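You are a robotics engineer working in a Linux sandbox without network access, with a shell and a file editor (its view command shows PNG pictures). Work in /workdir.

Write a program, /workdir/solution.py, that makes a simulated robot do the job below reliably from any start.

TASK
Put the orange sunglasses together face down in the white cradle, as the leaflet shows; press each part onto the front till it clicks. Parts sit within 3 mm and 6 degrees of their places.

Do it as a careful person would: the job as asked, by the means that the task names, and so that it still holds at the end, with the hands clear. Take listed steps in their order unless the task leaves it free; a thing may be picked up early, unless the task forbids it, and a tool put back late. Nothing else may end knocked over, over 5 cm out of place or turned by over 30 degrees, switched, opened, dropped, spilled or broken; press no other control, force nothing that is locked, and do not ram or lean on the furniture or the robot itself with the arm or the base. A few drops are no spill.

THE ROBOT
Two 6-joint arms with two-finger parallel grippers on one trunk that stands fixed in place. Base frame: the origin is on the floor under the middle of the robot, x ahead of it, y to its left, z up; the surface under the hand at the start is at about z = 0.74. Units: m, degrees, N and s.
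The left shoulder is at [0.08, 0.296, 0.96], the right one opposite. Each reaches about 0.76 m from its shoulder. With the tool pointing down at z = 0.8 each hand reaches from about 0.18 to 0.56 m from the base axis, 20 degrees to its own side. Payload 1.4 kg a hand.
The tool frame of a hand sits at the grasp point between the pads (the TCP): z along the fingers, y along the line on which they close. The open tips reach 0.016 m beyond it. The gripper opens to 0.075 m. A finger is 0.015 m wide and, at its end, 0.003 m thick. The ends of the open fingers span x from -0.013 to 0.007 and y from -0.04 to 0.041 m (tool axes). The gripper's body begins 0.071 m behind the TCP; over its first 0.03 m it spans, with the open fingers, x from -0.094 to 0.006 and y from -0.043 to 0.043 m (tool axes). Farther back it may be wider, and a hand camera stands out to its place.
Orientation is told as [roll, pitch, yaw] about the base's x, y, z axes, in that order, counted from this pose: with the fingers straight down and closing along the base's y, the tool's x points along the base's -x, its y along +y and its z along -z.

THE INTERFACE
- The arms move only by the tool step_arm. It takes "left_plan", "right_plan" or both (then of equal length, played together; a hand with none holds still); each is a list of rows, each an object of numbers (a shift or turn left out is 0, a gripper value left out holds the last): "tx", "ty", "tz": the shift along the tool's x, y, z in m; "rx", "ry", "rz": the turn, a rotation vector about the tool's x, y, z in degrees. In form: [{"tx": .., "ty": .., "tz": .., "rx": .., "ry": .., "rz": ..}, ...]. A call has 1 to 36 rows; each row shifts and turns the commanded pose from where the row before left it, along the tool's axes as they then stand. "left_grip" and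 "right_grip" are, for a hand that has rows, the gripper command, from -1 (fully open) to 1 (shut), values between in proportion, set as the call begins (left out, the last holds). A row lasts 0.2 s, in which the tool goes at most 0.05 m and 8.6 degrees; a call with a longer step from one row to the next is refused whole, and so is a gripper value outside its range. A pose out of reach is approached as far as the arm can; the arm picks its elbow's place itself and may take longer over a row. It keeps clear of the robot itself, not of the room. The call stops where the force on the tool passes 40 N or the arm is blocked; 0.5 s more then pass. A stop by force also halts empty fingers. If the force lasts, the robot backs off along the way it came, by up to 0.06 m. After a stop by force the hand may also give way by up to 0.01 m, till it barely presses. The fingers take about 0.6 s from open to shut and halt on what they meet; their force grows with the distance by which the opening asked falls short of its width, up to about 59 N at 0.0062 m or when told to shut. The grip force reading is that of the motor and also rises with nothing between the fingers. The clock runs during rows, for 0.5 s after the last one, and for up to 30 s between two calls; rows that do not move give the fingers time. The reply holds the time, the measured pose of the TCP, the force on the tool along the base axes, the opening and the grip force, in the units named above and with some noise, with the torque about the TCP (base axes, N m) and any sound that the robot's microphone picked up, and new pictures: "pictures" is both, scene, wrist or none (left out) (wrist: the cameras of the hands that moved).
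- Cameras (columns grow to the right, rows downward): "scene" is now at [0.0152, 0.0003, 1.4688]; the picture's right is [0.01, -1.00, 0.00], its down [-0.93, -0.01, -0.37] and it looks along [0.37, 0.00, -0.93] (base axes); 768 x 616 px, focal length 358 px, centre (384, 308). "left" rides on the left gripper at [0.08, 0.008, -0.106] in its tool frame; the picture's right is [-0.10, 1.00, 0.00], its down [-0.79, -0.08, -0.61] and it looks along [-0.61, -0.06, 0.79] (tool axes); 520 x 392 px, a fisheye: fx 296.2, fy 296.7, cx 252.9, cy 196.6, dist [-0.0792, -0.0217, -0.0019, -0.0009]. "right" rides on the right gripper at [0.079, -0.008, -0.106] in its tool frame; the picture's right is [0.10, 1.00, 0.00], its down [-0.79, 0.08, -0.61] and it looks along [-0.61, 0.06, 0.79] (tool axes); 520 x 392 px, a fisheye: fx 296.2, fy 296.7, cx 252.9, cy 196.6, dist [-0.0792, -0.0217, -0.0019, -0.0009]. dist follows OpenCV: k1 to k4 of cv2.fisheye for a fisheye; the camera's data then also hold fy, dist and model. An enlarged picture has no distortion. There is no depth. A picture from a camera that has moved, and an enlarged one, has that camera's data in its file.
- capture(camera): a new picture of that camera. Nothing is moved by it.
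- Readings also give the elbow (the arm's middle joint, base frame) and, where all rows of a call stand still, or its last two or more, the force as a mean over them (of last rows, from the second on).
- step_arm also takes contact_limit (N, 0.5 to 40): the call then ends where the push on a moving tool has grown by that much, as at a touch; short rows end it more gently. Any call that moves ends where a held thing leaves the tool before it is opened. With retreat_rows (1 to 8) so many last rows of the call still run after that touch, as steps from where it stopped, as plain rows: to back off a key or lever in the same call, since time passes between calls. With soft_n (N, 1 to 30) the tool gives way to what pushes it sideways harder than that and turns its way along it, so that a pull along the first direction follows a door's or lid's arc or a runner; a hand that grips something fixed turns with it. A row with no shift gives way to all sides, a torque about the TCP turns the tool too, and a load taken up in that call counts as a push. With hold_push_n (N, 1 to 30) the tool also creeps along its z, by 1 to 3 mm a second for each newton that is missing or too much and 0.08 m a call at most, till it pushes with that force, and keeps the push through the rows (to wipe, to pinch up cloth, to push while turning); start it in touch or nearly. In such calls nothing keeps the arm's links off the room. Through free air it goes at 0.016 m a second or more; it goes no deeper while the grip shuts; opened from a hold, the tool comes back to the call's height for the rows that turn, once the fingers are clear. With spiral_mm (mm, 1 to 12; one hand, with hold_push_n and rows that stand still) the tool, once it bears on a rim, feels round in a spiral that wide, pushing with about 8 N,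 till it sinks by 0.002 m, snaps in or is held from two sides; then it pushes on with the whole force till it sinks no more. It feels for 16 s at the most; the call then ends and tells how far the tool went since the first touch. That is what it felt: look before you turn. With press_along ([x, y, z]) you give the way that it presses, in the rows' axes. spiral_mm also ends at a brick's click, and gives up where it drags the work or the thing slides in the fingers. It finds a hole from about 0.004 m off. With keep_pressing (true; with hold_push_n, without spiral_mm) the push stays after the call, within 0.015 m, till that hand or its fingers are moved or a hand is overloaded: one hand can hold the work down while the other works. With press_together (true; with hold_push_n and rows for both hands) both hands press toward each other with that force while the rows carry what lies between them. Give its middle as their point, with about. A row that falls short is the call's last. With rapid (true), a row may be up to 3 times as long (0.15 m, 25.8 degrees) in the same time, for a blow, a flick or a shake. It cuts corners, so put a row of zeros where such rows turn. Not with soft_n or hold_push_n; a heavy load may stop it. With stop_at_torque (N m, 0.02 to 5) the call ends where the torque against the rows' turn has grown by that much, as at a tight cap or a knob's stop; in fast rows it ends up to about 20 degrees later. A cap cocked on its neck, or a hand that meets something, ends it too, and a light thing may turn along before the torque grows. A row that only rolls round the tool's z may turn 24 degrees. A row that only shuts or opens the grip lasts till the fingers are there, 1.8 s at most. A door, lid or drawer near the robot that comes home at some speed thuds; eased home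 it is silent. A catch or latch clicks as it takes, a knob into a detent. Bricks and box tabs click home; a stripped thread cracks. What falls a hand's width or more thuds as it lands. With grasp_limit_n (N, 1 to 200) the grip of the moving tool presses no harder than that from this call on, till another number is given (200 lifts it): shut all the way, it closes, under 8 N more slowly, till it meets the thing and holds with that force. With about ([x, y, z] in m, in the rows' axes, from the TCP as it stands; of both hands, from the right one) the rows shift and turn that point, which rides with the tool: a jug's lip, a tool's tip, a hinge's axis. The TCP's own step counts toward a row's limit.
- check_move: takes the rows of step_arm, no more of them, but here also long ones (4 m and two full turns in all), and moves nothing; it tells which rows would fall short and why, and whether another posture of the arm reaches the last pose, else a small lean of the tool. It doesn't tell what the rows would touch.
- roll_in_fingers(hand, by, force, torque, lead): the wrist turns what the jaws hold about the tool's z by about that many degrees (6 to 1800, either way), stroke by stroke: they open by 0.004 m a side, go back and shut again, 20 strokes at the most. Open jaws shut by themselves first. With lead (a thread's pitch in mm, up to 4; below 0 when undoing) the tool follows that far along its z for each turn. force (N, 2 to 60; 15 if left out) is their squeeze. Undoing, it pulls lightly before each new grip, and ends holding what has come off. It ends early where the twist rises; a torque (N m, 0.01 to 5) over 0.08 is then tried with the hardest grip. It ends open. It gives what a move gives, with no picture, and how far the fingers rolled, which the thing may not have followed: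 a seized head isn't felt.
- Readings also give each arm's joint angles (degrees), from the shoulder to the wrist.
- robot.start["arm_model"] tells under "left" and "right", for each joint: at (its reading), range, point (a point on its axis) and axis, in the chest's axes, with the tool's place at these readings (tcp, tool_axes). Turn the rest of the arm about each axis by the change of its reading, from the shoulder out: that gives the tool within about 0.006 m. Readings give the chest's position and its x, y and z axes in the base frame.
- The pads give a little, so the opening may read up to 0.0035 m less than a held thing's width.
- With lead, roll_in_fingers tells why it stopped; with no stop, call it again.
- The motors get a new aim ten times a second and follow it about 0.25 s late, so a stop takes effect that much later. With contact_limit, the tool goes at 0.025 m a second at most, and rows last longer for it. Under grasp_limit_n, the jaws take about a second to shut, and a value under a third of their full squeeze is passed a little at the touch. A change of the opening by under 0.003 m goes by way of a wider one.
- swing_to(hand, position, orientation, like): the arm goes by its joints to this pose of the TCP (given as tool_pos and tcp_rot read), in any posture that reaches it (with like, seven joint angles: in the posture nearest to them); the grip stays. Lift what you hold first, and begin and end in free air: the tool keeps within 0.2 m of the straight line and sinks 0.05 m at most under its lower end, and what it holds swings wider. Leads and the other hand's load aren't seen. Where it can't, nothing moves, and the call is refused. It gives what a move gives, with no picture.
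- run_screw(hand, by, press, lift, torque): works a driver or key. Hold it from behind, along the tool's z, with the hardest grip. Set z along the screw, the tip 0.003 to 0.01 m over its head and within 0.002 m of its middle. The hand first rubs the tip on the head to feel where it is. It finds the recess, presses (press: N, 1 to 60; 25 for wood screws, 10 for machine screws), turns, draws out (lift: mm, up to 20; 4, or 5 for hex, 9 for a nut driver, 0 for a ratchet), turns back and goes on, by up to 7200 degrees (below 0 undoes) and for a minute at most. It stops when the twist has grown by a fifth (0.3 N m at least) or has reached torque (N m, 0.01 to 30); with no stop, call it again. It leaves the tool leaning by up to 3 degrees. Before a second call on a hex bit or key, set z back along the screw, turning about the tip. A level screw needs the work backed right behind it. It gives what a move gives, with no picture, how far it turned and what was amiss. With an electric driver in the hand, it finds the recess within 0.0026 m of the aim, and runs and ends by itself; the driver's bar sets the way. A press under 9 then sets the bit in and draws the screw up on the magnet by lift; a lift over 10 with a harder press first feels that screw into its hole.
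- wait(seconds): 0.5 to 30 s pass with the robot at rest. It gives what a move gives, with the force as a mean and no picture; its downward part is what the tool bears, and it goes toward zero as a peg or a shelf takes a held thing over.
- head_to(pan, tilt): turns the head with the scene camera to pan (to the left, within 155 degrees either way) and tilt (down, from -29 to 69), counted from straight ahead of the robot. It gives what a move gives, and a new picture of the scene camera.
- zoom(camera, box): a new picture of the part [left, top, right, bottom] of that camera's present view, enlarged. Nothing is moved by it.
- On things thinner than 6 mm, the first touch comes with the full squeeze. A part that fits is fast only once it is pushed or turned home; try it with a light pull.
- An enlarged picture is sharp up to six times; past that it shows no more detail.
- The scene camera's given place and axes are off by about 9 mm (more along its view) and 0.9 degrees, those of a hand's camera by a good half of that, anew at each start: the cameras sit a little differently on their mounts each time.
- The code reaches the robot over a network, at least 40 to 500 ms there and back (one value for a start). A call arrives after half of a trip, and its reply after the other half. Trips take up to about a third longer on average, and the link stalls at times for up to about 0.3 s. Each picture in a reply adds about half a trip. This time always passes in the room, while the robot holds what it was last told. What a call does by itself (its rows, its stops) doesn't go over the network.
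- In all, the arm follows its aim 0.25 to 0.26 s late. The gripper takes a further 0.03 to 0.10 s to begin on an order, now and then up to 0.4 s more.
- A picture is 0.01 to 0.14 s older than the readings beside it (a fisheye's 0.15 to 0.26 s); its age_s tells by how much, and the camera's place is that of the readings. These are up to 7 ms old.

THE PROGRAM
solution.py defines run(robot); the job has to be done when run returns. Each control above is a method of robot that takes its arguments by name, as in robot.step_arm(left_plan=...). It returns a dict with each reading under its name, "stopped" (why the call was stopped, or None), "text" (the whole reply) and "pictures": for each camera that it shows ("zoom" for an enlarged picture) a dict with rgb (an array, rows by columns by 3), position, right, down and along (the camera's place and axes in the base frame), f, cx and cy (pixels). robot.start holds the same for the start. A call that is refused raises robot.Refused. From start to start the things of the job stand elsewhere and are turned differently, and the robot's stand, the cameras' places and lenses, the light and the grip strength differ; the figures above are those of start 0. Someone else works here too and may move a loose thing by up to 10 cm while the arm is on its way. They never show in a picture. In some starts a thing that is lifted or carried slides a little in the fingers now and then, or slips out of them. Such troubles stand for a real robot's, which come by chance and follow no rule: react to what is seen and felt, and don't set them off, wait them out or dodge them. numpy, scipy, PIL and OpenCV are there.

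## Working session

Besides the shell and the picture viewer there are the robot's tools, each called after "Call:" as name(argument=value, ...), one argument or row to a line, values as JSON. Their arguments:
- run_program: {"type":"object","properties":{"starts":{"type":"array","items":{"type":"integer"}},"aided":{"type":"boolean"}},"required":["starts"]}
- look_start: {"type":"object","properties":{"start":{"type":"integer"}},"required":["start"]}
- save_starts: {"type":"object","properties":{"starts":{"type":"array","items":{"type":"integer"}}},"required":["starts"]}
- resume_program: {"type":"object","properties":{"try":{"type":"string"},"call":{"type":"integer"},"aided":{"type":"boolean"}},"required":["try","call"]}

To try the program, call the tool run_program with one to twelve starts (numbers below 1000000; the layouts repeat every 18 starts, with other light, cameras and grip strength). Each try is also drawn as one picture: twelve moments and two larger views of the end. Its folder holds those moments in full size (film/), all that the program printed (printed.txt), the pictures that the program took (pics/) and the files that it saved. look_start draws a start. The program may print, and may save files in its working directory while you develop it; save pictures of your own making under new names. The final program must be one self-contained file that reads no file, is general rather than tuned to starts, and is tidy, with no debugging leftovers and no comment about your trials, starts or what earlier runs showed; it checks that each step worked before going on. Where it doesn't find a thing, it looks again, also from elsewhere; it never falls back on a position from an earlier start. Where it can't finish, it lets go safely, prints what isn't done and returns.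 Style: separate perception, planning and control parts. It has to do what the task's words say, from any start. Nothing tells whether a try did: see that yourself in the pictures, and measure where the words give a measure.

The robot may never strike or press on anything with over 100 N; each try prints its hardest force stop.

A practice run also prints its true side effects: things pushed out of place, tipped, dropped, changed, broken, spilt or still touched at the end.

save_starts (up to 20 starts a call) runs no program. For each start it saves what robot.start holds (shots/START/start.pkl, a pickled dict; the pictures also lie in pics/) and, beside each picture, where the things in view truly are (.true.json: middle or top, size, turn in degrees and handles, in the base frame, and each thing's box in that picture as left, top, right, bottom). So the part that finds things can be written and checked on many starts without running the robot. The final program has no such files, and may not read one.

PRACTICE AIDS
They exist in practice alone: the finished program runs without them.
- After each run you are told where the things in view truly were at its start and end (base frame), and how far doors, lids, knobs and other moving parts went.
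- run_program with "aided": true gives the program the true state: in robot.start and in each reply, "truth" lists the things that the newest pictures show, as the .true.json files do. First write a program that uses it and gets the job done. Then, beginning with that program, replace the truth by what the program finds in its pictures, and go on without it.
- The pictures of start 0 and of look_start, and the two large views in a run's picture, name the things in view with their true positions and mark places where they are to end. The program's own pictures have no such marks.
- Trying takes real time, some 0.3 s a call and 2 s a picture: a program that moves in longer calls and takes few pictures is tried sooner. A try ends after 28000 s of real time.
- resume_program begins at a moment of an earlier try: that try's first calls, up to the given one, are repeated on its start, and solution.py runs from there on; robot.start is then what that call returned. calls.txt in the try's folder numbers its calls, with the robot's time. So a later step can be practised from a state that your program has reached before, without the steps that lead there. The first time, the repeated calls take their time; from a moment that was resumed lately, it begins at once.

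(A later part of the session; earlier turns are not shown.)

Call:
run_program(
  starts=[2042,2046,2048,2049,2051,2052,2053,2054,2055,2056,2057,2058],
)

```text
start 2042: the program ran to its end; ended at 573 s after 298 calls; force stops 0; side effects: none; picture: runs/047_start2042/film.png
truly, at the start (base frame, m): frame front middle [0.44, 0.28, 0.771], turned -104.0 degrees; sun lens middle [0.229, 0.324, 0.766], turned -82.0 degrees; sun lens middle [0.241, 0.235, 0.766], turned -82.0 degrees; nose pad middle [0.448, 0.031, 0.746], turned -121.0 degrees; brow bar middle [0.285, -0.198, 0.746], turned 151.0 degrees; temple arm middle [0.419, -0.188, 0.82], turned -82.0 degrees; temple arm middle [0.427, -0.248, 0.82], turned -82.0 degrees; temple holder middle [0.432, -0.217, 0.75], turned -82.0 degrees; lens holder middle [0.235, 0.279, 0.752], turned -82.0 degrees; frame rest middle [0.437, 0.281, 0.752], turned -104.0 degrees; leaflet middle [0.661, 0.079, 0.873], turned -85.0 degrees
truly, at the end (base frame, m): frame front middle [0.36, 0.05, 0.769], turned -90.0 degrees; sun lens middle [0.358, 0.015, 0.767], turned -90.0 degrees; sun lens middle [0.357, 0.084, 0.767], turned 90.0 degrees; nose pad middle [0.363, 0.05, 0.773], turned -89.0 degrees; brow bar middle [0.384, 0.05, 0.773], turned -90.0 degrees; temple arm middle [0.363, 0.118, 0.836], turned -90.0 degrees; temple arm middle [0.364, -0.017, 0.836], turned -90.0 degrees; lens holder middle [0.235, 0.279, 0.752], turned -82.0 degrees; head block middle [0.317, 0.8, 0.766], turned -90.0 degrees; frame rest middle [0.437, 0.281, 0.752], turned -104.0 degrees; temple bar middle [0.385, 0.78, 0.748], turned -90.0 degrees; temple holder middle [0.432, -0.217, 0.75], turned -82.0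 degrees; temple bar middle [0.439, 0.78, 0.748], turned -90.0 degrees; temple bar middle [0.493, 0.78, 0.748], turned -90.0 degrees

start 2046: the program ran to its end; ended at 805 s after 357 calls; force stops 0; side effects: none; picture: runs/047_start2046/film.png
truly, at the start (base frame, m): frame front middle [0.446, 0.255, 0.771], turned -122.0 degrees; sun lens middle [0.277, 0.285, 0.766], turned -94.0 degrees; sun lens middle [0.271, 0.195, 0.766], turned -94.0 degrees; nose pad middle [0.22, -0.011, 0.746], turned 178.0 degrees; brow bar middle [0.476, -0.071, 0.746], turned -128.0 degrees; temple arm middle [0.37, -0.153, 0.82], turned -86.0 degrees; temple arm middle [0.374, -0.213, 0.82], turned -86.0 degrees; lens holder middle [0.274, 0.24, 0.752], turned -94.0 degrees; frame rest middle [0.443, 0.256, 0.752], turned -122.0 degrees; temple holder middle [0.381, -0.182, 0.75], turned -86.0 degrees; leaflet middle [0.659, 0.125, 0.873], turned -95.0 degrees
truly, at the end (base frame, m): frame front middle [0.36, 0.051, 0.769], turned -89.0 degrees; sun lens middle [0.358, 0.016, 0.767], turned 91.0 degrees; sun lens middle [0.357, 0.085, 0.767], turned -88.0 degrees; nose pad middle [0.363, 0.051, 0.773], turned -90.0 degrees; brow bar middle [0.383, 0.051, 0.773], turned -89.0 degrees; temple arm middle [0.363, 0.119, 0.836], turned -90.0 degrees; temple arm middle [0.364, -0.016, 0.836], turned -90.0 degrees; lens holder middle [0.274, 0.24, 0.752], turned -94.0 degrees; temple bar middle [0.385, 0.78, 0.748], turned -90.0 degrees; frame rest middle [0.443, 0.256, 0.752], turned -122.0 degrees; temple holder middle [0.381, -0.182, 0.75], turned -86.0 degrees; temple bar middle [0.439, 0.78, 0.748], turned -90.0 degrees; temple bar middle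 [0.493, 0.78, 0.748], turned -90.0 degrees

start 2048: the program ran to its end; ended at 646 s after 304 calls; force stops 0; side effects: none; picture: runs/047_start2048/film.png
truly, at the start (base frame, m): frame front middle [0.463, 0.416, 0.771], turned -102.0 degrees; sun lens middle [0.278, 0.355, 0.766], turned -56.0 degrees; sun lens middle [0.327, 0.28, 0.766], turned -56.0 degrees; nose pad middle [0.254, 0.066, 0.746], turned -107.0 degrees; brow bar middle [0.3, -0.073, 0.746], turned 141.0 degrees; temple arm middle [0.445, -0.052, 0.82], turned -99.0 degrees; temple arm middle [0.436, -0.112, 0.82], turned -99.0 degrees; lens holder middle [0.302, 0.318, 0.752], turned -56.0 degrees; frame rest middle [0.461, 0.417, 0.752], turned -102.0 degrees; temple holder middle [0.45, -0.083, 0.75], turned -99.0 degrees
truly, at the end (base frame, m): frame front middle [0.41, 0.15, 0.769], turned -90.0 degrees; sun lens middle [0.408, 0.116, 0.767], turned 92.0 degrees; sun lens middle [0.407, 0.185, 0.767], turned 90.0 degrees; nose pad middle [0.413, 0.15, 0.773], turned -90.0 degrees; brow bar middle [0.433, 0.15, 0.773], turned -90.0 degrees; temple arm middle [0.413, 0.218, 0.836], turned -90.0 degrees; temple arm middle [0.414, 0.083, 0.836], turned -89.0 degrees; lens holder middle [0.303, 0.318, 0.752], turned -56.0 degrees; frame rest middle [0.461, 0.417, 0.752], turned -102.0 degrees

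start 2049: the program ran to its end; ended at 773 s after 379 calls; force stops 0; side effects: none; picture: runs/047_start2049/film.png
truly, at the start (base frame, m): frame front middle [0.537, 0.211, 0.771], turned -93.0 degrees; sun lens middle [0.391, 0.308, 0.766], turned -114.0 degrees; sun lens middle [0.354, 0.225, 0.766], turned -114.0 degrees; nose pad middle [0.323, 0.124, 0.746], turned 19.0 degrees; brow bar middle [0.295, -0.02, 0.746], turned -145.0 degrees; temple arm middle [0.499, -0.115, 0.82], turned -73.0 degrees; temple arm middle [0.517, -0.172, 0.82], turned -73.0 degrees; lens holder middle [0.373, 0.266, 0.752], turned -114.0 degrees; frame rest middle [0.534, 0.211, 0.752], turned -93.0 degrees; leaflet middle [0.713, 0.04, 0.873], turned -91.0 degrees; temple holder middle [0.516, -0.141, 0.75], turned -73.0 degrees
truly, at the end (base frame, m): frame front middle [0.41, 0.049, 0.769], turned -90.0 degrees; sun lens middle [0.407, 0.015, 0.767], turned 90.0 degrees; sun lens middle [0.407, 0.084, 0.767], turned 91.0 degrees; nose pad middle [0.412, 0.049, 0.773], turned -90.0 degrees; brow bar middle [0.433, 0.049, 0.773], turned 90.0 degrees; temple arm middle [0.413, 0.117, 0.836], turned -90.0 degrees; temple arm middle [0.413, -0.018, 0.836], turned -90.0 degrees; lens holder middle [0.373, 0.266, 0.752], turned -114.0 degrees; temple bar middle [0.489, 0.78, 0.748], turned -90.0 degrees

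start 2051: the program ran to its end; ended at 734 s after 361 calls; force stops 0; side effects: none; picture: runs/047_start2051/film.png
truly, at the start (base frame, m): frame front middle [0.406, 0.312, 0.771], turned -98.0 degrees; sun lens middle [0.246, 0.35, 0.766], turned -64.0 degrees; sun lens middle [0.285, 0.268, 0.766], turned -64.0 degrees; nose pad middle [0.276, -0.032, 0.746], turned 0.0 degrees; brow bar middle [0.208, -0.241, 0.746], turned -147.0 degrees; temple arm middle [0.41, -0.127, 0.82], turned -117.0 degrees; temple arm middle [0.383, -0.18, 0.82], turned -117.0 degrees; lens holder middle [0.266, 0.309, 0.752], turned -64.0 degrees; frame rest middle [0.403, 0.313, 0.752], turned -98.0 degrees; temple holder middle [0.404, -0.158, 0.75], turned -117.0 degrees; leaflet middle [0.651, 0.031, 0.873], turned -102.0 degrees
truly, at the end (base frame, m): frame front middle [0.361, 0.1, 0.769], turned -90.0 degrees; sun lens middle [0.358, 0.066, 0.767], turned -90.0 degrees; sun lens middle [0.358, 0.135, 0.767], turned -90.0 degrees; nose pad middle [0.363, 0.1, 0.773], turned -90.0 degrees; brow bar middle [0.384, 0.1, 0.773], turned 90.0 degrees; temple arm middle [0.364, 0.168, 0.836], turned -90.0 degrees; temple arm middle [0.363, 0.033, 0.836], turned -90.0 degrees; lens holder middle [0.266, 0.309, 0.752], turned -64.0 degrees; frame rest middle [0.403, 0.313, 0.752], turned -98.0 degrees; temple holder middle [0.404, -0.158, 0.75], turned -117.0 degrees

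start 2052: the program ran to its end; ended at 647 s after 324 calls; force stops 0; side effects: none; picture: runs/047_start2052/film.png
truly, at the start (base frame, m): frame front middle [0.533, 0.283, 0.771], turned -83.0 degrees; sun lens middle [0.328, 0.321, 0.766], turned -62.0 degrees; sun lens middle [0.371, 0.242, 0.766], turned -62.0 degrees; nose pad middle [0.365, -0.057, 0.746], turned 61.0 degrees; brow bar middle [0.561, 0.12, 0.746], turned 107.0 degrees; temple arm middle [0.478, -0.18, 0.82], turned -94.0 degrees; temple arm middle [0.474, -0.24, 0.82], turned -94.0 degrees; lens holder middle [0.349, 0.281, 0.752], turned -62.0 degrees; frame rest middle [0.53, 0.283, 0.752], turned -83.0 degrees; temple holder middle [0.485, -0.21, 0.75], turned -94.0 degrees
truly, at the end (base frame, m): frame front middle [0.46, 0.051, 0.769], turned -89.0 degrees; sun lens middle [0.458, 0.016, 0.767], turned -90.0 degrees; sun lens middle [0.457, 0.085, 0.767], turned -88.0 degrees; nose pad middle [0.462, 0.051, 0.773], turned -89.0 degrees; brow bar middle [0.483, 0.051, 0.773], turned 91.0 degrees; temple arm middle [0.462, 0.118, 0.836], turned -89.0 degrees; temple arm middle [0.464, -0.017, 0.836], turned -89.0 degrees; lens holder middle [0.349, 0.281, 0.752], turned -62.0 degrees; temple holder middle [0.485, -0.21, 0.75], turned -94.0 degrees; frame rest middle [0.53, 0.283, 0.752], turned -83.0 degrees; temple bar middle [0.485, 0.78, 0.748], turned -90.0 degrees

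start 2053: the program ran to its end; ended at 853 s after 350 calls; force stops 0; side effects: none; picture: runs/047_start2053/film.png
truly, at the start (base frame, m): frame front middle [0.438, 0.137, 0.771], turned -70.0 degrees; sun lens middle [0.233, 0.176, 0.766], turned -97.0 degrees; sun lens middle [0.222, 0.087, 0.766], turned -97.0 degrees; nose pad middle [0.359, -0.325, 0.746], turned 134.0 degrees; brow bar middle [0.248, -0.066, 0.746], turned -55.0 degrees; temple arm middle [0.453, -0.165, 0.82], turned -82.0 degrees; temple arm middle [0.461, -0.224, 0.82], turned -82.0 degrees; lens holder middle [0.227, 0.132, 0.752], turned -97.0 degrees; frame rest middle [0.435, 0.136, 0.752], turned -70.0 degrees; temple holder middle [0.466, -0.193, 0.75], turned -82.0 degrees; leaflet middle [0.671, -0.031, 0.873], turned -85.0 degrees
truly, at the end (base frame, m): frame front middle [0.359, -0.051, 0.769], turned -89.0 degrees; sun lens middle [0.357, -0.085, 0.767], turned 91.0 degrees; sun lens middle [0.356, -0.016, 0.767], turned -89.0 degrees; nose pad middle [0.362, -0.051, 0.773], turned -89.0 degrees; brow bar middle [0.382, -0.051, 0.773], turned 91.0 degrees; temple arm middle [0.362, 0.017, 0.836], turned -90.0 degrees; temple arm middle [0.363, -0.118, 0.836], turned -90.0 degrees; head block middle [0.317, 0.7, 0.766], turned -90.0 degrees; temple bar middle [0.385, 0.68, 0.748], turned -90.0 degrees; temple bar middle [0.439, 0.68, 0.748], turned -90.0 degrees; tier beam middle [0.262, 0.779, 0.752], turned -90.0 degrees; temple bar middle [0.493, 0.68, 0.748], turned -90.0 degrees; lens holder middle [0.227, 0.131, 0.752], turned -97.0 degrees; temple holder middle [0.466, -0.193, 0.75], turned -82.0 degrees; grooved bar middle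 [0.385, 0.855, 0.747], turned -90.0 degrees

start 2054: the program ran to its end; ended at 515 s after 270 calls; force stops 0; side effects: none; picture: runs/047_start2054/film.png
truly, at the start (base frame, m): frame front middle [0.532, 0.232, 0.771], turned -104.0 degrees; sun lens middle [0.298, 0.231, 0.766], turned -73.0 degrees; sun lens middle [0.324, 0.145, 0.766], turned -73.0 degrees; nose pad middle [0.314, -0.27, 0.746], turned -41.0 degrees; brow bar middle [0.466, -0.303, 0.746], turned -3.0 degrees; temple arm middle [0.536, -0.155, 0.82], turned -97.0 degrees; temple arm middle [0.529, -0.214, 0.82], turned -97.0 degrees; lens holder middle [0.311, 0.188, 0.752], turned -73.0 degrees; frame rest middle [0.529, 0.233, 0.752], turned -104.0 degrees; leaflet middle [0.731, 0.064, 0.873], turned -84.0 degrees
truly, at the end (base frame, m): frame front middle [0.461, 0.0, 0.769], turned -90.0 degrees; sun lens middle [0.458, -0.034, 0.767], turned -89.0 degrees; sun lens middle [0.457, 0.035, 0.767], turned -90.0 degrees; nose pad middle [0.463, 0.0, 0.773], turned -89.0 degrees; brow bar middle [0.484, 0.0, 0.773], turned 91.0 degrees; temple arm middle [0.463, 0.068, 0.836], turned -90.0 degrees; temple arm middle [0.464, -0.067, 0.836], turned -90.0 degrees; lens holder middle [0.311, 0.188, 0.752], turned -73.0 degrees; temple bar middle [0.485, 0.73, 0.748], turned -90.0 degrees; temple bar middle [0.539, 0.73, 0.748], turned -90.0 degrees

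start 2055: the program ran to its end; ended at 635 s after 310 calls; force stops 0; side effects: none; picture: runs/047_start2055/film.png
truly, at the start (base frame, m): frame front middle [0.532, 0.377, 0.771], turned -62.0 degrees; sun lens middle [0.375, 0.278, 0.766], turned -107.0 degrees; sun lens middle [0.349, 0.192, 0.766], turned -107.0 degrees; nose pad middle [0.554, 0.219, 0.746], turned 28.0 degrees; brow bar middle [0.349, -0.093, 0.746], turned 49.0 degrees; temple arm middle [0.437, -0.075, 0.82], turned -59.0 degrees; temple arm middle [0.469, -0.127, 0.82], turned -59.0 degrees; lens holder middle [0.362, 0.235, 0.752], turned -107.0 degrees; frame rest middle [0.529, 0.376, 0.752], turned -62.0 degrees; temple holder middle [0.461, -0.096, 0.75], turned -59.0 degrees
truly, at the end (base frame, m): frame front middle [0.461, 0.101, 0.769], turned -89.0 degrees; sun lens middle [0.458, 0.066, 0.767], turned 91.0 degrees; sun lens middle [0.457, 0.135, 0.767], turned 90.0 degrees; nose pad middle [0.463, 0.101, 0.773], turned -89.0 degrees; brow bar middle [0.484, 0.101, 0.773], turned 91.0 degrees; temple arm middle [0.463, 0.168, 0.836], turned -89.0 degrees; temple arm middle [0.464, 0.033, 0.836], turned -90.0 degrees; lens holder middle [0.362, 0.234, 0.752], turned -107.0 degrees; frame rest middle [0.529, 0.376, 0.752], turned -62.0 degrees

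start 2056: the program ran to its end; ended at 671 s after 318 calls; force stops 0; side effects: none; picture: runs/047_start2056/film.png
truly, at the start (base frame, m): frame front middle [0.485, 0.251, 0.771], turned -56.0 degrees; sun lens middle [0.252, 0.279, 0.766], turned -88.0 degrees; sun lens middle [0.256, 0.189, 0.766], turned -88.0 degrees; nose pad middle [0.348, -0.143, 0.746], turned 25.0 degrees; brow bar middle [0.547, 0.054, 0.746], turned 73.0 degrees; temple arm middle [0.48, -0.109, 0.82], turned -84.0 degrees; temple arm middle [0.487, -0.169, 0.82], turned -84.0 degrees; lens holder middle [0.254, 0.234, 0.752], turned -88.0 degrees; frame rest middle [0.483, 0.249, 0.752], turned -56.0 degrees; temple holder middle [0.492, -0.138, 0.75], turned -84.0 degrees
truly, at the end (base frame, m): frame front middle [0.41, 0.1, 0.769], turned -90.0 degrees; sun lens middle [0.407, 0.066, 0.767], turned 90.0 degrees; sun lens middle [0.407, 0.135, 0.767], turned -91.0 degrees; nose pad middle [0.412, 0.1, 0.773], turned -90.0 degrees; brow bar middle [0.433, 0.1, 0.773], turned 90.0 degrees; temple arm middle [0.413, 0.168, 0.836], turned -90.0 degrees; temple arm middle [0.412, 0.033, 0.836], turned -91.0 degrees; lens holder middle [0.254, 0.234, 0.752], turned -88.0 degrees; frame rest middle [0.483, 0.249, 0.752], turned -56.0 degrees

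start 2057: the program ran to its end; ended at 624 s after 302 calls; force stops 0; side effects: none; picture: runs/047_start2057/film.png
truly, at the start (base frame, m): frame front middle [0.469, 0.292, 0.771], turned -99.0 degrees; sun lens middle [0.366, 0.344, 0.766], turned -104.0 degrees; sun lens middle [0.344, 0.256, 0.766], turned -104.0 degrees; nose pad middle [0.298, -0.045, 0.746], turned 24.0 degrees; brow bar middle [0.446, -0.308, 0.746], turned 77.0 degrees; temple arm middle [0.383, -0.144, 0.82], turned -60.0 degrees; temple arm middle [0.414, -0.195, 0.82], turned -60.0 degrees; lens holder middle [0.355, 0.3, 0.752], turned -104.0 degrees; frame rest middle [0.466, 0.293, 0.752], turned -99.0 degrees; leaflet middle [0.693, 0.061, 0.873], turned -101.0 degrees; temple holder middle [0.406, -0.165, 0.75], turned -60.0 degrees
truly, at the end (base frame, m): frame front middle [0.41, 0.05, 0.769], turned -90.0 degrees; sun lens middle [0.407, 0.016, 0.767], turned 90.0 degrees; sun lens middle [0.407, 0.085, 0.767], turned 90.0 degrees; nose pad middle [0.412, 0.05, 0.773], turned -90.0 degrees; brow bar middle [0.433, 0.05, 0.773], turned -90.0 degrees; temple arm middle [0.413, 0.118, 0.836], turned -91.0 degrees; temple arm middle [0.413, -0.017, 0.836], turned -90.0 degrees; lens holder middle [0.355, 0.3, 0.752], turned -104.0 degrees; frame rest middle [0.466, 0.293, 0.752], turned -99.0 degrees; temple bar middle [0.435, 0.78, 0.748], turned -90.0 degrees; temple holder middle [0.406, -0.165, 0.75], turned -60.0 degrees; temple bar middle [0.489, 0.78, 0.748], turned -90.0 degrees

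start 2058: the program ran to its end; ended at 765 s after 326 calls; force stops 0; side effects: none; picture: runs/047_start2058/film.png
truly, at the start (base frame, m): frame front middle [0.555, 0.397, 0.771], turned -108.0 degrees; sun lens middle [0.374, 0.441, 0.766], turned -57.0 degrees; sun lens middle [0.424, 0.366, 0.766], turned -57.0 degrees; nose pad middle [0.398, -0.165, 0.746], turned -68.0 degrees; brow bar middle [0.488, 0.063, 0.746], turned -127.0 degrees; temple arm middle [0.463, -0.025, 0.82], turned -79.0 degrees; temple arm middle [0.474, -0.084, 0.82], turned -79.0 degrees; lens holder middle [0.399, 0.404, 0.752], turned -57.0 degrees; temple holder middle [0.477, -0.052, 0.75], turned -79.0 degrees; frame rest middle [0.552, 0.398, 0.752], turned -108.0 degrees
truly, at the end (base frame, m): frame front middle [0.411, 0.15, 0.769], turned -90.0 degrees; sun lens middle [0.408, 0.116, 0.767], turned 92.0 degrees; sun lens middle [0.407, 0.185, 0.767], turned 90.0 degrees; nose pad middle [0.413, 0.15, 0.773], turned -90.0 degrees; brow bar middle [0.434, 0.15, 0.773], turned 90.0 degrees; temple arm middle [0.413, 0.218, 0.836], turned -89.0 degrees; temple arm middle [0.414, 0.083, 0.836], turned -89.0 degrees; lens holder middle [0.399, 0.404, 0.752], turned -57.0 degrees; frame rest middle [0.552, 0.398, 0.752], turned -108.0 degrees
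```

```bash
cd /workdir && diff -r src dev/src_047 && echo same; ls runs | tail -13; python3 dev/brief.py 047 | cut -c1-300 | grep -v "^ *\[[0-9]* f[0-9]*\] \(right\|left\) lens[^*]*! $"
```

```text
same
046_start2050
047_start2042
047_start2046
047_start2048
047_start2049
047_start2051
047_start2052
047_start2053
047_start2054
047_start2055
047_start2056
047_start2057
047_start2058

##### 047_start2042
 [32 f15] front left 0 0 0 : ssssL(0.,-0.8,-0.4)  2x(0.5,0.3,6.5) 1x(0.7,0.5,2.1) G-0.1 1x(0.1,-0.1,4.) D1.1 1x(0.4,0.9,-0.3) front ['0.3', '0.5'] 
 [126 f96] nose pad left 5 0 5 : ssS-0.7 ssL(0.2,2.,-4.2)  2x(1.,1.3,12.4) 1x(1.,0.6,1.6) G4.2 3x(0.3,0.4,8.4) D0.9! 
 [163 f133] brow bar right 5 90 23 : sssL(0.4,0.1,0.2)  4x(0.8,0.7,10.4) 1x(-1.,2.2,4.8) G1.0 5x(0.7,0.1,7.8) D4.6 1x(1.3,0.,5.4)  3x(0.5,-0.4,8.) D1.0! check [0.6 0.6 0.1] True 
 [216 f205] left temple right 30 0 22 : sssL(-0.5,-0.3,-0.7)  1x(2.3,-0.2,11.7)  1x(2.4,0.2,11.3) G-2.3  3x(-0.4,0.2,12.6) D-0.4 1x(-0.3,0.8,2.) P2! 
 [251 f245] right temple right 10 0 7 : ssssL(-0.1,-0.3,-0.1)  2x(0.1,1.1,14.3)  1x(0.4,0.9,13.) G-4.0  5x(-0.5,0.4,11.3) D0.1 1x(-0.,0.2,2.7) P3 P10! check [0.7 0.1 0.2] True 
##### 047_start2046
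 [34 f15] front left 0 0 0 : ssssL(-0.1,0.1,0.9)  1x(0.8,-0.7,7.3) 1x(0.8,-0.7,2.2) G-0.2 4x(0.4,0.2,5.2) D0.7 1x(-0.2,0.4,-0.2) front ['-0.1', '-0.4'] 
 [134 f98] nose pad left 0 0 29 (301.6,-84.8,740.0 yaw -60.0: ssS2.7 sssL(-0.8,-0.9,1.5) 
 [156 f106] nose pad left 0 0 0 : ssS1.9 ssL(-0.1,1.9,0.6)  1x(0.8,1.1,13.9) 1x(0.8,0.4,3.9) G1.9 2x(-0.3,-0.2,9.1) D0.8! 
 [187 f133] brow bar right 10 90 7 : sssL(-1.7,-0.1,1.2)  3x(0.5,0.5,9.9) 1x(0.1,1.,4.3) G1.5 3x(0.6,-0.3,7.4) D1.2 1x(0.2,-0.4,0.6) F2 P10! check [ 0.5 -0.8 -0.1] True 
 [232 f184] left temple right 30 0 22 : ssssL(0.1,-0.1,-0.7)  1x(1.1,2.5,11.5)  1x(0.9,3.2,11.2) G-2.2  3x(-0.2,-0.4,12.2) D3.6 1x(0.9,-0.1,7.3)  7x(-0.8,-0.7,11.1) D0.6 1x(-0.8,-0.3,3.1) P10! 
 [289 f258] right temple right 10 0 7 : sssL(-0.2,-0.9,-2.5)  2x(0.6,-0.6,13.4)  1x(0.9,-1.,8.2) G0.8  6x(0.6,0.,11.5) D3.5 1x(1.3,-0.2,6.9)  2x(0.6,-0.1,11.8) D3.6 1x(1.2,-0.4,7.1)  4x(-0.5,0.5,11.7) D0.6 1x(-0.4,0.1,3.2) P4 P11! check [-0.2  0.6  0.6] True 
##### 047_start2048
 [34 f15] front left 0 0 0 : sssL(-0.,0.7,0.6)  2x(0.2,0.1,6.6) 1x(0.4,-0.,2.) G-0.0 1x(-0.,0.2,3.2) D0.4 1x(-0.6,-0.2,-0.2) front ['-0.9', '-0.3'] 
 [131 f90] nose pad left -10 0 26 (354.4,-3.2,740.0 yaw 120.0: ssS2.5 ssL(-0.1,-0.1,0.2) 
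 [151 f95] nose pad left 0 0 0 : ssS2.5 ssL(-0.1,0.1,0.4)  2x(-0.3,0.3,9.5) 1x(0.1,-0.4,4.5) G1.3 2x(-0.2,-0.1,8.3) D0.5! 
 [185 f126] brow bar left 5 90 4 : ssssL(0.7,0.1,0.2)  3x(-0.2,0.,9.6) 1x(-0.2,-0.8,4.5) G1.3 3x(-0.,-0.1,8.2) D0.5! check [-0.4 -0.2  0.2] True 
 [226 f170] left temple left 25 0 19 : ssssL(-0.1,0.1,-0.4)  1x(-0.2,2.4,16.4) L(0.3,0.1,-1.7) 1x(-0.1,3.1,8.8) G0.2  2x(0.,-0.5,11.5) D-0.8 1x(-0.3,0.5,1.7) P4! 
 [264 f207] right temple right 30 0 21 : sssL(0.,0.7,-0.5)  1x(-1.1,1.8,13.9)  1x(-1.2,1.8,10.) G-1.0  3x(0.3,-0.3,11.7) D-0.2 1x(-0.1,-0.1,2.7) P3 P11! check [0.9 0.1 0.1] True 
##### 047_start2049
 [32 f15] front left 10 0 7 : sssssL(-0.,0.1,0.8)  2x(0.2,-0.6,6.7) 1x(0.9,-0.4,2.) G0.0 1x(0.5,-0.,3.4) D1.3 1x(0.2,0.1,0.7) front ['0.8', '0.2'] 
 [143 f116] nose pad right 15 0 12 : ssS1.7 s** [152 f120] the nose pad is not where it was 
 [158 f121] nose pad right 15 0 13 : ssS1.1 ssL(0.,5.6,-0.2)  2x(0.3,0.3,10.3) 1x(0.3,-1.7,0.5) G5.3 5x(0.3,0.4,8.1) D5.7 1x(-0.2,-1.,6.6) G-0.8  3x(-0.6,0.3,9.2) D1.0 1x(-0.5,-1.4,1.1) F2 P7 P15 P19 P23! 
 [219 f191] brow bar left 0 -90 3 : sssL(1.6,-0.,1.)  3x(1.9,0.3,12.2) 1x(1.3,-0.4,4.1) G1.7 6x(0.1,0.3,7.9) D0.7! POP  F8 P11 P15 P20 P26 F3 P12 P16 P21 P25 F2 P8 P16 P21 P25 F8! check [0.1 0.5 0.1] True 
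 [301 f262] left temple right 40 0 29 : sssL(0.3,0.3,0.2)  2x(0.1,1.2,14.8)  1x(0.4,1.8,10.1) G-1.1  3x(0.1,-0.3,12.1) D-0.3 1x(0.2,1.4,1.6) P4! 
 [340 f306] right temple right 10 0 16 : ssssL(0.1,0.9,1.9)  2x(0.4,0.2,12.6)  1x(0.8,0.1,10.) G-1.0  2x(0.3,-0.5,12.5) D-0.8 1x(0.3,-0.,2.) P2! check [ 1.2 -0.5  0.1] True 
##### 047_start2051
 [34 f15] front left 0 0 0 : sssL(-0.,-1.3,0.4)  2x(0.5,1.,6.1) 1x(-0.3,-0.1,2.1) G-0.1 4x(-0.2,0.1,3.7) D0.4 1x(-0.6,-0.1,-0.2) front ['-0.7', '-0.2'] 
 [144 f108] nose pad right 15 0 12 : ssS-0.6 ssL(-0.,1.1,-0.1)  1x(1.3,-0.2,13.8) 1x(0.1,0.7,4.4) G1.4 6x(0.3,0.7,8.1) D4.5 1x(0.2,0.6,5.9) L(-0.1,-0.3,-1.4) note unseen 
 [188 f163] brow bar right -15 -90 31 (300.0,-80.0,740.0 yaw 30.0: sssL(0.7,0.2,0.7) 
 [205 f167] brow bar left 0 -90 0 : sssL(0.5,0.2,0.8)  2x(-0.8,0.2,9.7) 1x(-1.1,0.1,6.) G-0.2 8x(0.3,0.3,8.7) D1.8 1x(0.1,0.4,0.8) F9! check [3.  0.2 0.3] True slide [3.5 0.1 0.7] 3.5 11.1 slide [3.6 0.  0.8] 3.4 11.2 slide [ 3.6 -0.   0.8] 3.5 10.2 slide [ 3.2 -0.1  0.7] 2.6 7.4 slide [-0.4 -1.3 -0
 [282 f270] left temple left 30 0 22 : ssssL(0.2,-0.,-1.8)  1x(-2.1,1.3,17.3) L(0.1,0.,-5.5) 1x(-1.9,5.3,5.6) G3.4  3x(-0.1,-0.,10.1) D1.1 1x(0.1,0.6,3.2) P3 P14! 
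 [323 f311] right temple right 10 0 7 : sssL(-0.1,-1.1,-0.6)  2x(0.1,0.1,13.)  1x(0.3,-0.1,11.6) G-2.6  2x(0.1,0.3,11.5) D0.9 1x(-0.2,-0.2,3.3) P4! check [ 0.3  0.2 -0.1] True 
##### 047_start2052
 [32 f15] front left 10 0 7 : sssL(-0.1,0.1,0.2)  2x(-0.3,0.8,6.8) 1x(-0.1,0.7,2.) G-0.0 4x(-0.1,-0.7,3.9) D0.1 1x(-0.1,-0.,-0.7) front ['-0.1', '-0.4'] 
 [132 f96] nose pad right 0 180 26 (334.4,12.8,740.0 yaw 120.0: ssS-1.3 ssL(-0.2,-0.8,-0.1) 
 [153 f101] nose pad left 10 0 8 : ** [156 f102] the nose pad is not where it was 
 [162 f103] nose pad left 10 0 8 : ssS-1.0 ssL(-0.,0.2,-0.7)  2x(0.1,-0.5,11.7) 1x(0.1,0.5,4.4) G1.4 1x(-0.3,0.,7.7) D0.9! 
 [194 f130] brow bar left 25 -90 21 : sssL(2.,-0.3,1.1)  3x(0.7,0.5,10.9) 1x(0.6,0.1,3.3) G2.5 5x(-0.7,-0.2,8.6) D1.1! check [-0.8 -0.   0.2] True 
 [235 f183] left temple right 50 0 35 : sssL(-0.2,0.8,0.3)  1x(2.6,-0.3,15.)  1x(1.8,1.6,10.2) G-1.2  7x(-0.7,-0.6,12.3) D0.2 1x(0.4,1.5,2.1) P2 P5! 
 [282 f239] right temple right 20 0 14 : sssL(-0.4,0.5,-1.)  2x(0.7,0.,13.5)  1x(0.5,0.4,10.) G-1.0  3x(-0.5,0.,12.) D-0.2 1x(-0.7,-0.,2.4) P4 P12! check [0.8 0.4 0.3] True 
##### 047_start2053
 [33 f15] front left 0 0 0 : sssL(-0.,0.3,0.9)  1x(-0.6,-0.5,8.2) 1x(-0.2,-1.,1.9) G0.1 4x(0.1,0.3,3.9) D0.9 1x(-0.3,0.4,-0.1) front ['-0.3', '0.'] 
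 [109 f86] left lens left -10 0 26 (328.0,224.0,740.0 yaw 0.0: sssL(0.1,0.2,0.5) 
 [158 f119] nose pad right 0 180 18 (292.8,-174.4,740.0 yaw 30.0: ssS-0.5 ssL(0.1,-1.6,0.9) 
 [179 f124] nose pad right 0 0 0 : ssS0.2 ssL(-0.2,1.5,-2.3)  2x(0.1,0.3,10.5) 1x(-0.2,0.,1.) G4.8 1x(0.2,-0.2,7.7) D1.1! 
 [214 f153] brow bar right 0 -90 18 (296.0,-224.0,740.0 yaw 0.0: ssssL(-0.2,0.,-0.4) 
 [234 f158] brow bar right 0 90 0 : sssL(-0.5,-0.1,0.3)  2x(-0.1,0.9,9.8) 1x(0.3,0.7,5.8) G-0.0 3x(0.,-0.2,8.8) D0.4 1x(-0.2,-0.5,-0.2) F2 P10! check [ 1.  -0.7  0.2] True 
 [277 f205] left temple right 10 0 7 : sssL(-0.1,-1.2,-1.8)  2x(-0.2,0.6,14.6)  1x(0.5,0.5,11.1) G-2.1  2x(0.2,-0.2,10.9) D0.6 1x(0.2,-0.2,2.9) P3 P11! 
 [314 f247] right temple right 10 0 7 : sssL(-0.5,-0.2,-1.)  1x(-0.3,2.8,15.7)  1x(-0.2,2.9,10.4) G-1.4  3x(0.2,0.1,11.6) D0.1 1x(-0.2,-0.,2.8) P4! check [ 0.8 -0.5  0.2] True 
##### 047_start2054
 [33 f15] front left 10 0 7 : ssssL(-0.,0.4,0.9)  2x(-0.4,1.1,7.9) 1x(-0.2,1.4,2.) G0.0 2x(-0.3,0.,4.2) D0.9 1x(-0.3,0.5,0.) front ['-0.3', '0.2'] 
 [128 f92] nose pad right 15 0 11 : ssS-1.4 ssL(0.1,1.7,0.4)  1x(-0.,0.9,12.2) 1x(-0.6,1.7,4.5) G1.3 3x(0.3,-0.3,7.8) D0.8! 
 [160 f125] brow bar right 25 90 18 : sssL(-0.1,0.1,0.6) L(0.7,0.,-0.) 3x(0.6,-0.9,9.9) 1x(-0.1,-0.2,5.4) G0.4 3x(-0.3,0.2,8.9) D0.4! check [0.3 1.4 0.2] True 
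 [195 f170] left temple right 35 0 24 : sssL(-0.1,1.9,0.7)  2x(0.1,0.5,13.7)  1x(-0.2,1.,11.4) G-2.4  2x(-0.,-0.6,10.8) D0.6 1x(0.1,0.3,3.1) P2! 
 [231 f210] right temple right 15 0 10 : sssL(0.2,-1.4,-11.6)  1x(0.8,2.6,14.5)  1x(0.4,3.,2.2) G6.8  2x(0.3,0.2,11.1) D0.6 1x(-0.4,0.4,3.5) P3 P11! check [ 0.9 -0.1  0.4] True 
##### 047_start2055
 [34 f15] front left 0 0 3 : sssL(-0.,-0.5,0.9)  2x(0.1,-0.4,7.4) 1x(0.6,-0.9,2.1) G-0.1 2x(-0.2,0.,4.4) D1.2 1x(0.1,1.2,0.1) front ['0.1', '0.7'] 
 [132 f94] nose pad left 5 180 20 (342.4,-3.2,740.0 yaw 120.0: ssS-0.8 sssL(-0.1,-1.2,0.9) 
 [156 f100] nose pad left 0 0 0 : ssS-0.4 ssL(-0.,0.9,1.3)  2x(0.1,0.1,10.9) 1x(-0.,-1.,4.2) G1.6 3x(-0.2,0.2,8.5) D0.8! 
 [193 f135] brow bar left 0 -90 2 : sssL(-0.8,0.1,1.4)  2x(1.,-0.2,9.4) 1x(0.6,-0.5,5.1) G0.7 2x(-0.4,0.1,9.1) D0.6! check [-0.9 -1.  -0.2] True 
 [226 f170] left temple right 55 0 45 : sssL(0.2,-0.9,-1.3)  2x(-0.8,0.1,16.)  1x(-1.7,1.2,9.) G-0.0  3x(0.,-0.4,12.6) D1.4 1x(-0.6,0.1,4.5) P1 P4 P7! 
 [268 f214] right temple right 30 0 21 : sssL(-0.4,-0.3,0.4)  2x(-0.7,-0.3,12.4)  1x(-1.5,0.6,7.6) G1.4  3x(0.2,-0.2,10.6) D0.8 1x(-0.5,-0.2,3.2) P3 P9! check [0.2 0.4 0.4] True 
##### 047_start2056
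 [32 f15] front left 0 0 0 : sssL(-0.1,-1.,0.1)  2x(0.7,0.9,6.3) 1x(-0.1,-0.1,2.) G0.0 3x(-0.1,-0.3,4.2) D-0.2 1x(0.5,0.2,-1.1) front ['0.4', '0.'] 
 [132 f100] nose pad right 30 0 21 : ssS-2.6 ssL(0.1,1.5,-0.3)  2x(-0.7,0.4,10.6) 1x(-1.3,1.9,4.4) G1.4 5x(-0.1,-0.4,7.) D1.2! 
 [173 f143] brow bar left 0 90 29 (296.0,-36.0,740.0 yaw 30.0: sssL(-1.,-0.2,0.9) 
 [192 f149] brow bar left 0 -90 0 : sssL(0.4,0.1,0.8)  2x(0.4,1.,10.8) 1x(-0.3,0.1,4.1) G1.7 4x(0.4,-0.2,8.1) D1.3 1x(-0.3,0.1,0.7) F4 P7! check [-0.9 -0.9 -0.4] True 
 [238 f202] left temple left 45 0 37 : ssssL(-0.1,-0.8,-0.1)  1x(0.6,2.9,16.7)  1x(3.1,10.8,11.1) G-2.1  2x(0.1,-0.5,11.) D-0.1 1x(-0.2,0.3,2.6) P4 P12! 
 [277 f239] right temple right 20 0 14 : sssL(0.1,0.4,1.)  2x(-0.4,-0.2,13.6)  1x(-0.7,-0.1,13.) G-4.0  3x(-0.6,-0.3,11.1) D0.8 1x(-0.3,0.,3.7) P4 P9! check [ 0.7 -0.4 -0.5] True 
##### 047_start2057
 [32 f15] front left 0 0 0 : sssL(-0.1,0.5,0.6)  2x(0.5,-0.7,7.2) 1x(0.5,-0.8,2.1) G-0.1 6x(0.3,-0.4,5.) D0.5 1x(-0.1,-0.4,-0.4) front ['-0.1', '-0.7'] 
 [132 f98] nose pad left 0 180 18 (298.4,32.8,740.0 yaw 120.0: ssS1.3 ssL(0.1,0.9,0.2) 
 [151 f103] nose pad left 0 0 0 : ssS0.1 ssL(0.2,3.5,-2.5)  2x(0.6,-0.,11.) 1x(0.2,-1.,1.8) G4.0 3x(0.1,-0.5,8.6) D0.8! 
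 [189 f140] brow bar right 20 90 16 : sssL(-0.1,0.1,-0.7)  2x(-0.8,0.,10.4) 1x(-0.4,-0.4,5.2) G0.6 2x(0.4,0.2,8.5) D0.5! check [ 0.2 -0.  -0. ] True 
 [223 f175] left temple right 40 0 29 : ssssL(-0.3,-0.3,-0.4)  1x(2.2,0.4,14.3)  1x(2.7,0.5,10.1) G-1.1  4x(-0.4,-0.2,12.3) D-0.2 1x(-0.,0.5,2.) P2! 
 [263 f220] right temple right 15 0 10 : ssssL(0.1,0.5,-0.6)  1x(2.1,-1.8,14.3)  1x(1.5,-1.,11.) G-2.0  2x(0.3,-0.1,11.6) D-0.1 1x(-0.7,0.3,2.5) P3 P11! check [ 0.6 -0.8  0.1] True 
##### 047_start2058
 [35 f21] front left 10 0 10 : sssssL(-0.,-0.1,1.5)  2x(0.4,1.,7.7) 1x(0.3,0.7,2.1) G-0.1 3x(0.4,0.3,4.6) D1.4 1x(0.3,0.7,0.6) front ['-0.9', '0.3'] 
 [143 f112] nose pad right 10 0 27 (363.2,1.6,740.0 yaw -30.0: s** [147 f114] the nose pad is not where it was 
 [153 f115] nose pad left 10 0 7 : ssS2.9 ssssL(0.,-0.4,0.9)  1x(-0.4,0.6,12.1) 1x(-0.3,0.8,3.9) G1.9 2x(0.3,0.1,8.1) D0.8! 
 [188 f144] brow bar left 0 -90 21 (344.0,-20.0,740.0 yaw 60.0: sssL(-0.2,-0.1,0.3) 
 [206 f148] brow bar left 0 90 0 : sssL(0.6,0.1,-0.2)  4x(-0.1,1.6,9.1) 1x(0.5,1.3,4.7) G1.1 3x(0.2,0.1,9.7) D0.2! check [ 0.9 -0.5  0.5] True 
 [246 f195] left temple left 25 0 19 : ssssL(-0.3,0.3,-1.)  1x(-1.1,1.,17.6) L(-0.2,0.4,-5.8) 1x(-0.5,6.3,6.) G3.0  3x(-0.6,-0.3,11.1) D0.3 1x(0.1,0.7,2.9) P5! 
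 [285 f236] right temple right 35 0 24 : ssssL(-0.4,0.4,0.7)  2x(-0.6,0.4,14.4)  1x(-0.8,0.8,9.9) G-0.9  3x(-0.4,-0.,12.3) D-0.6 1x(0.3,0.9,1.5) P2! check [1.  0.5 0.3] True 
```

```bash
cd /workdir && sed -n '/== nose pad/,/== left temple/p' runs/047_start2051/log.txt | cut -c1-175 | grep -v "seen \[" | head -90
```

```text
[144 f108 p63] == nose pad right lean 15 heading 0 cost 12 False
[146 f109 p64] locate 0.73 149 (270.7,-30.1,740.0 yaw 0.1 tilt 0.1)
[148 f110 p65] locate 0.68 138 (270.8,-30.9,739.9 yaw 0.3 tilt 0.1)
[150 f110 p65] land 1.1 [-2.9, -3.2, 9.5]
[151 f110 p65] land 2.9 [-3.7, -3.7, 17.4]
[151 f110 p65] sounded -0.6
[152 f111 p66] locate 0.66 127 (269.7,-31.5,739.4 yaw -0.2 tilt 0.1)
[154 f112 p67] locate 0.73 141 (270.4,-30.6,739.3 yaw 0.2 tilt 0.1)
[157 f113 p68] load 0.86 0.2 0.0125 [-0.  -0.2 -0.2 -0.3  0.1 -0.2] [-0.   1.1 -0.1 -0.4  0.1 -0.2]
[159 f114 p69] load 0.72 0.1 0.0125 [ 0.   1.1 -0.9  0.1 -0.1 -0.1] [ 0.   2.1 -1.  -0.3 -0.  -0.3]
[162 f122 p71] look [ 1.3 -0.2 13.8 -0.1  0.3  0.3] 0.92 [ 1.1 -0.8 -0.3  0.4 -0.2 -0.1] 1.0 0.95 [ 0.2 -1.4 -0.5] 1.7 
[163 f122 p71] land 1.8 [-0.4, -0.4, 5.3]
[164 f122 p71] land 3.6 [-2.7, -3.5, 7.0]
[165 f126 p72] look [ 0.1  0.7  4.4 -0.1  0.5  0.5] 0.98 [ 0.2 -1.1 -1.1  0.3 -0.5 -0.3] 1.0 0.95 [ 0.3 -1.4 -0.6] 7.0 TOUCH
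[165 f126 p72] gauged 1.4
[167 f130 p73] look [-0.4 -1.5  7.2  0.1 -0.1 -0.1] 0.97 [ 0.3  0.9  0.9  0.1 -0.3 -0.3] 1.0 0.92 [ 0.1 -1.4 -0.5] 2.2 
[169 f134 p74] look [0.1 0.9 8.5 0.1 0.1 0.1] 0.96 [-0.2  0.1  0.5  0.1 -0.1 -0.2] 1.0 0.9 [ 0.2 -1.4 -0.6] 1.4 
[171 f138 p75] look [-1.   0.3  8.6  0.  -0.1 -0.1] 0.97 [ 0.1  0.6  0.3  0.  -0.1 -0.2] 1.0 0.91 [ 0.2 -1.4 -0.6] 1.4 
[173 f142 p76] look [ 2.  -0.4  8.6 -0.1 -0.   0.2] 0.98 [-0.7 -0.9 -0.1  0.  -0.1 -0. ] 1.0 0.94 [ 0.2 -1.4 -0.6] 2.8 
[175 f146 p77] look [-1.  -0.8  7.4 -0.1  0.2 -0.1] 0.97 [ 0.1  0.4  0.1  0.1 -0.1 -0.1] 0.99 0.9 [ 0.1 -1.4 -0.6] 1.9 
[177 f150 p78] look [ 0.3  0.7  8.1 -0.  -0.1 -0.2] 0.96 [-0.5 -0.3  0.4  0.   0.  -0. ] 1.0 0.93 [ 0.2 -1.4 -0.6] 1.5 
[178 f150 p78] down 4.5 [-1.4, -0.9, 12.0] clicks 0 elbow 61.5
[179 f154 p79] look [0.2 0.6 5.9 0.  0.  0.1] 0.96 [ 0.9  0.2 -1.8 -0.1 -0.2 -0.1] 1.0 0.9 [ 0.2 -1.4 -0.6] 12.0 TOUCH
[181 f155 p80] load 0.9 2.2 0.0125 [-0.2  0.1 -2.7  2.2 -0.2  0.2] [-0.1 -0.3 -1.4  1.8 -0.1  0. ]
[183 f162 p81] note unseen
[188 f163 p83] found ['(209.2,-244.7,740.0 yaw 33.7 tilt 0.0)']
[188 f163 p83] == brow bar right lean -15 heading -90 cost 31 (300.0,-80.0,740.0 yaw 30.0 tilt 0.0)
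[190 f164 p84] locate 1.0 210 (197.2,-245.6,740.6 yaw 33.7 tilt 0.1)
[193 f165 p85] locate 1.0 210 (197.0,-245.1,740.6 yaw 33.5 tilt 0.1)
[195 f166 p86] locate 0.99 208 (196.9,-245.1,740.6 yaw 33.5 tilt 0.1)
[198 f167 p87] load 1.0 0.2 0.0083 [ 0.1  0.2  0.1  0.1 -0.  -0.2] [ 0.7  0.2  0.7  0.1 -0.  -0.2]
[202 f167 p87] land 3.1 [0.5, 0.8, 4.8]
[205 f167 p87] == brow bar left lean 0 heading -90 cost 0 False
[210 f168 p88] locate 1.0 210 (304.2,-82.4,739.6 yaw 29.8 tilt 0.0)
[213 f169 p89] locate 1.0 210 (304.7,-81.5,739.6 yaw 30.0 tilt 0.0)
[215 f170 p90] locate 0.97 203 (304.2,-81.8,739.7 yaw 29.9 tilt 0.0)
[218 f171 p91] load 1.0 0.9 0.0083 [ 0.9  0.2  0.1  0.  -0.2 -0.6] [ 0.5  0.2  0.8  0.  -0.6 -0.6]
[221 f172 p92] load 0.98 0.1 0.0083 [-0.1 -0.1  0.2  0.   0.1  0.2] [ 0.4  0.1  1.   0.  -0.5 -0.4]
[224 f182 p94] look [-1.1  1.  15.7  0.5  0.8 -0.1] 0.9 [ 0.4 -0.2 -0.5 -0.6 -0.4 -0. ] 0.98 0.84 [ 3.5 -0.6 -1.1] 1.4 
[226 f186 p95] look [-0.8  0.2  9.7 -0.2  0.1 -0. ] 0.92 [ 0.1  0.  -0.3 -0.2 -0.4  0. ] 0.98 0.85 [ 3.4 -0.5 -1.1] 0.4 
[227 f186 p95] land 3.2 [2.1, -1.9, 11.3]
[228 f190 p96] look [-1.1  0.1  6.  -0.   0.4 -0.2] 0.91 [ 0.4 -0.7 -0.7 -0.2 -0.4  0.1] 0.96 0.86 [ 3.4 -0.5 -1.1] 11.3 TOUCH
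[228 f190 p96] gauged -0.2
[230 f194 p97] look [ 1.6 -1.   7.1 -0.5  0.   0. ] 0.89 [-0.4  0.3  0.6  0.2 -0.4  0.2] 0.96 0.84 [ 3.2 -0.5 -1. ] 1.8 
[232 f198 p98] look [-0.3 -0.5  9.1  0.   0.1 -0. ] 0.9 [-0.1  0.3  0.2 -0.  -0.3  0.1] 0.98 0.82 [ 3.1 -0.5 -1. ] 1.0 
[234 f202 p99] look [-0.4  1.4  7.5  0.2 -0.3  0.2] 0.9 [ 0.6 -0.7  0.1 -0.1 -0.1 -0.1] 0.97 0.83 [ 3.1 -0.5 -1. ] 2.0 
[236 f206 p100] look [ 1.7 -0.3 10.  -0.1  0.1 -0.1] 0.93 [-0.3  0.1 -0.2 -0.1 -0.1  0.1] 0.99 0.84 [ 3.1 -0.5 -1. ] 1.3 
[238 f210 p101] look [-2.3 -1.3 11.7 -0.1  0.2 -0. ] 0.92 [-0.2 -0.3 -0.7 -0.1 -0.1  0.1] 0.99 0.81 [ 2.9 -0.5 -1. ] 7.9 TOUCH
[240 f214 p102] look [ 2.9  0.4  7.   0.4 -0.2 -0.1] 0.92 [-0.1  0.3  0.4 -0.1 -0.1  0. ] 0.98 0.84 [ 3.  -0.5 -1. ] 1.5 
[242 f218 p103] look [-0.5  1.   9.2 -0.1 -0.   0.1] 0.91 [-0.   0.1  0.2 -0.1 -0.1  0. ] 0.98 0.83 [ 2.9 -0.5 -1. ] 2.0 
[244 f222 p104] look [ 0.3  0.3  8.7 -0.1  0.1 -0.1] 0.9 [-0.3  0.1 -0.1 -0.1 -0.   0. ] 0.98 0.8 [ 3.  -0.5 -1. ] 0.6 
[245 f222 p104] down 1.8 [0.1, 0.4, 3.8] clicks 0 elbow 91.8
[246 f226 p105] look [ 0.1  0.4  0.8 -0.4  0.3  0. ] 0.9 [-0.1 -0.1  0.2  0.  -0.1  0. ] 0.98 0.83 [ 2.8 -0.7 -1.1] 3.8 TOUCH
[253 f230 p106] finger 2.0 [-0.5, -0.6, 9.0] 1
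[256 f234 p107] check [3.  0.2 0.3] True
[260 f234 p107] land 3.8 [0.0, -0.4, 8.9]
[262 f238 p108] slide [3.5 0.1 0.7] 3.5 11.1
[264 f242 p109] slide [3.6 0.  0.8] 3.4 11.2
[266 f246 p110] slide [ 3.6 -0.   0.8] 3.5 10.2
[268 f250 p111] slide [ 3.2 -0.1  0.7] 2.6 7.4
[271 f256 p112] slide [-0.4 -1.3 -0.2] 3.8 8.9
[273 f260 p113] slide [-0.7 -1.3 -0.3] 3.8 7.8
[275 f264 p114] slide [-0.7 -1.3 -0.3] 3.9 7.7
[278 f268 p115] check [-1.  -0.3  0.2] True
[282 f270 p118] found ['(385.4,-184.5,760.1 yaw -125.0 tilt 4.4)', '(416.5,-131.2,760.0 yaw -109.6 tilt 0.0)']
[282 f270 p118] == left temple left lean 30 heading 0 cost 22 False
```

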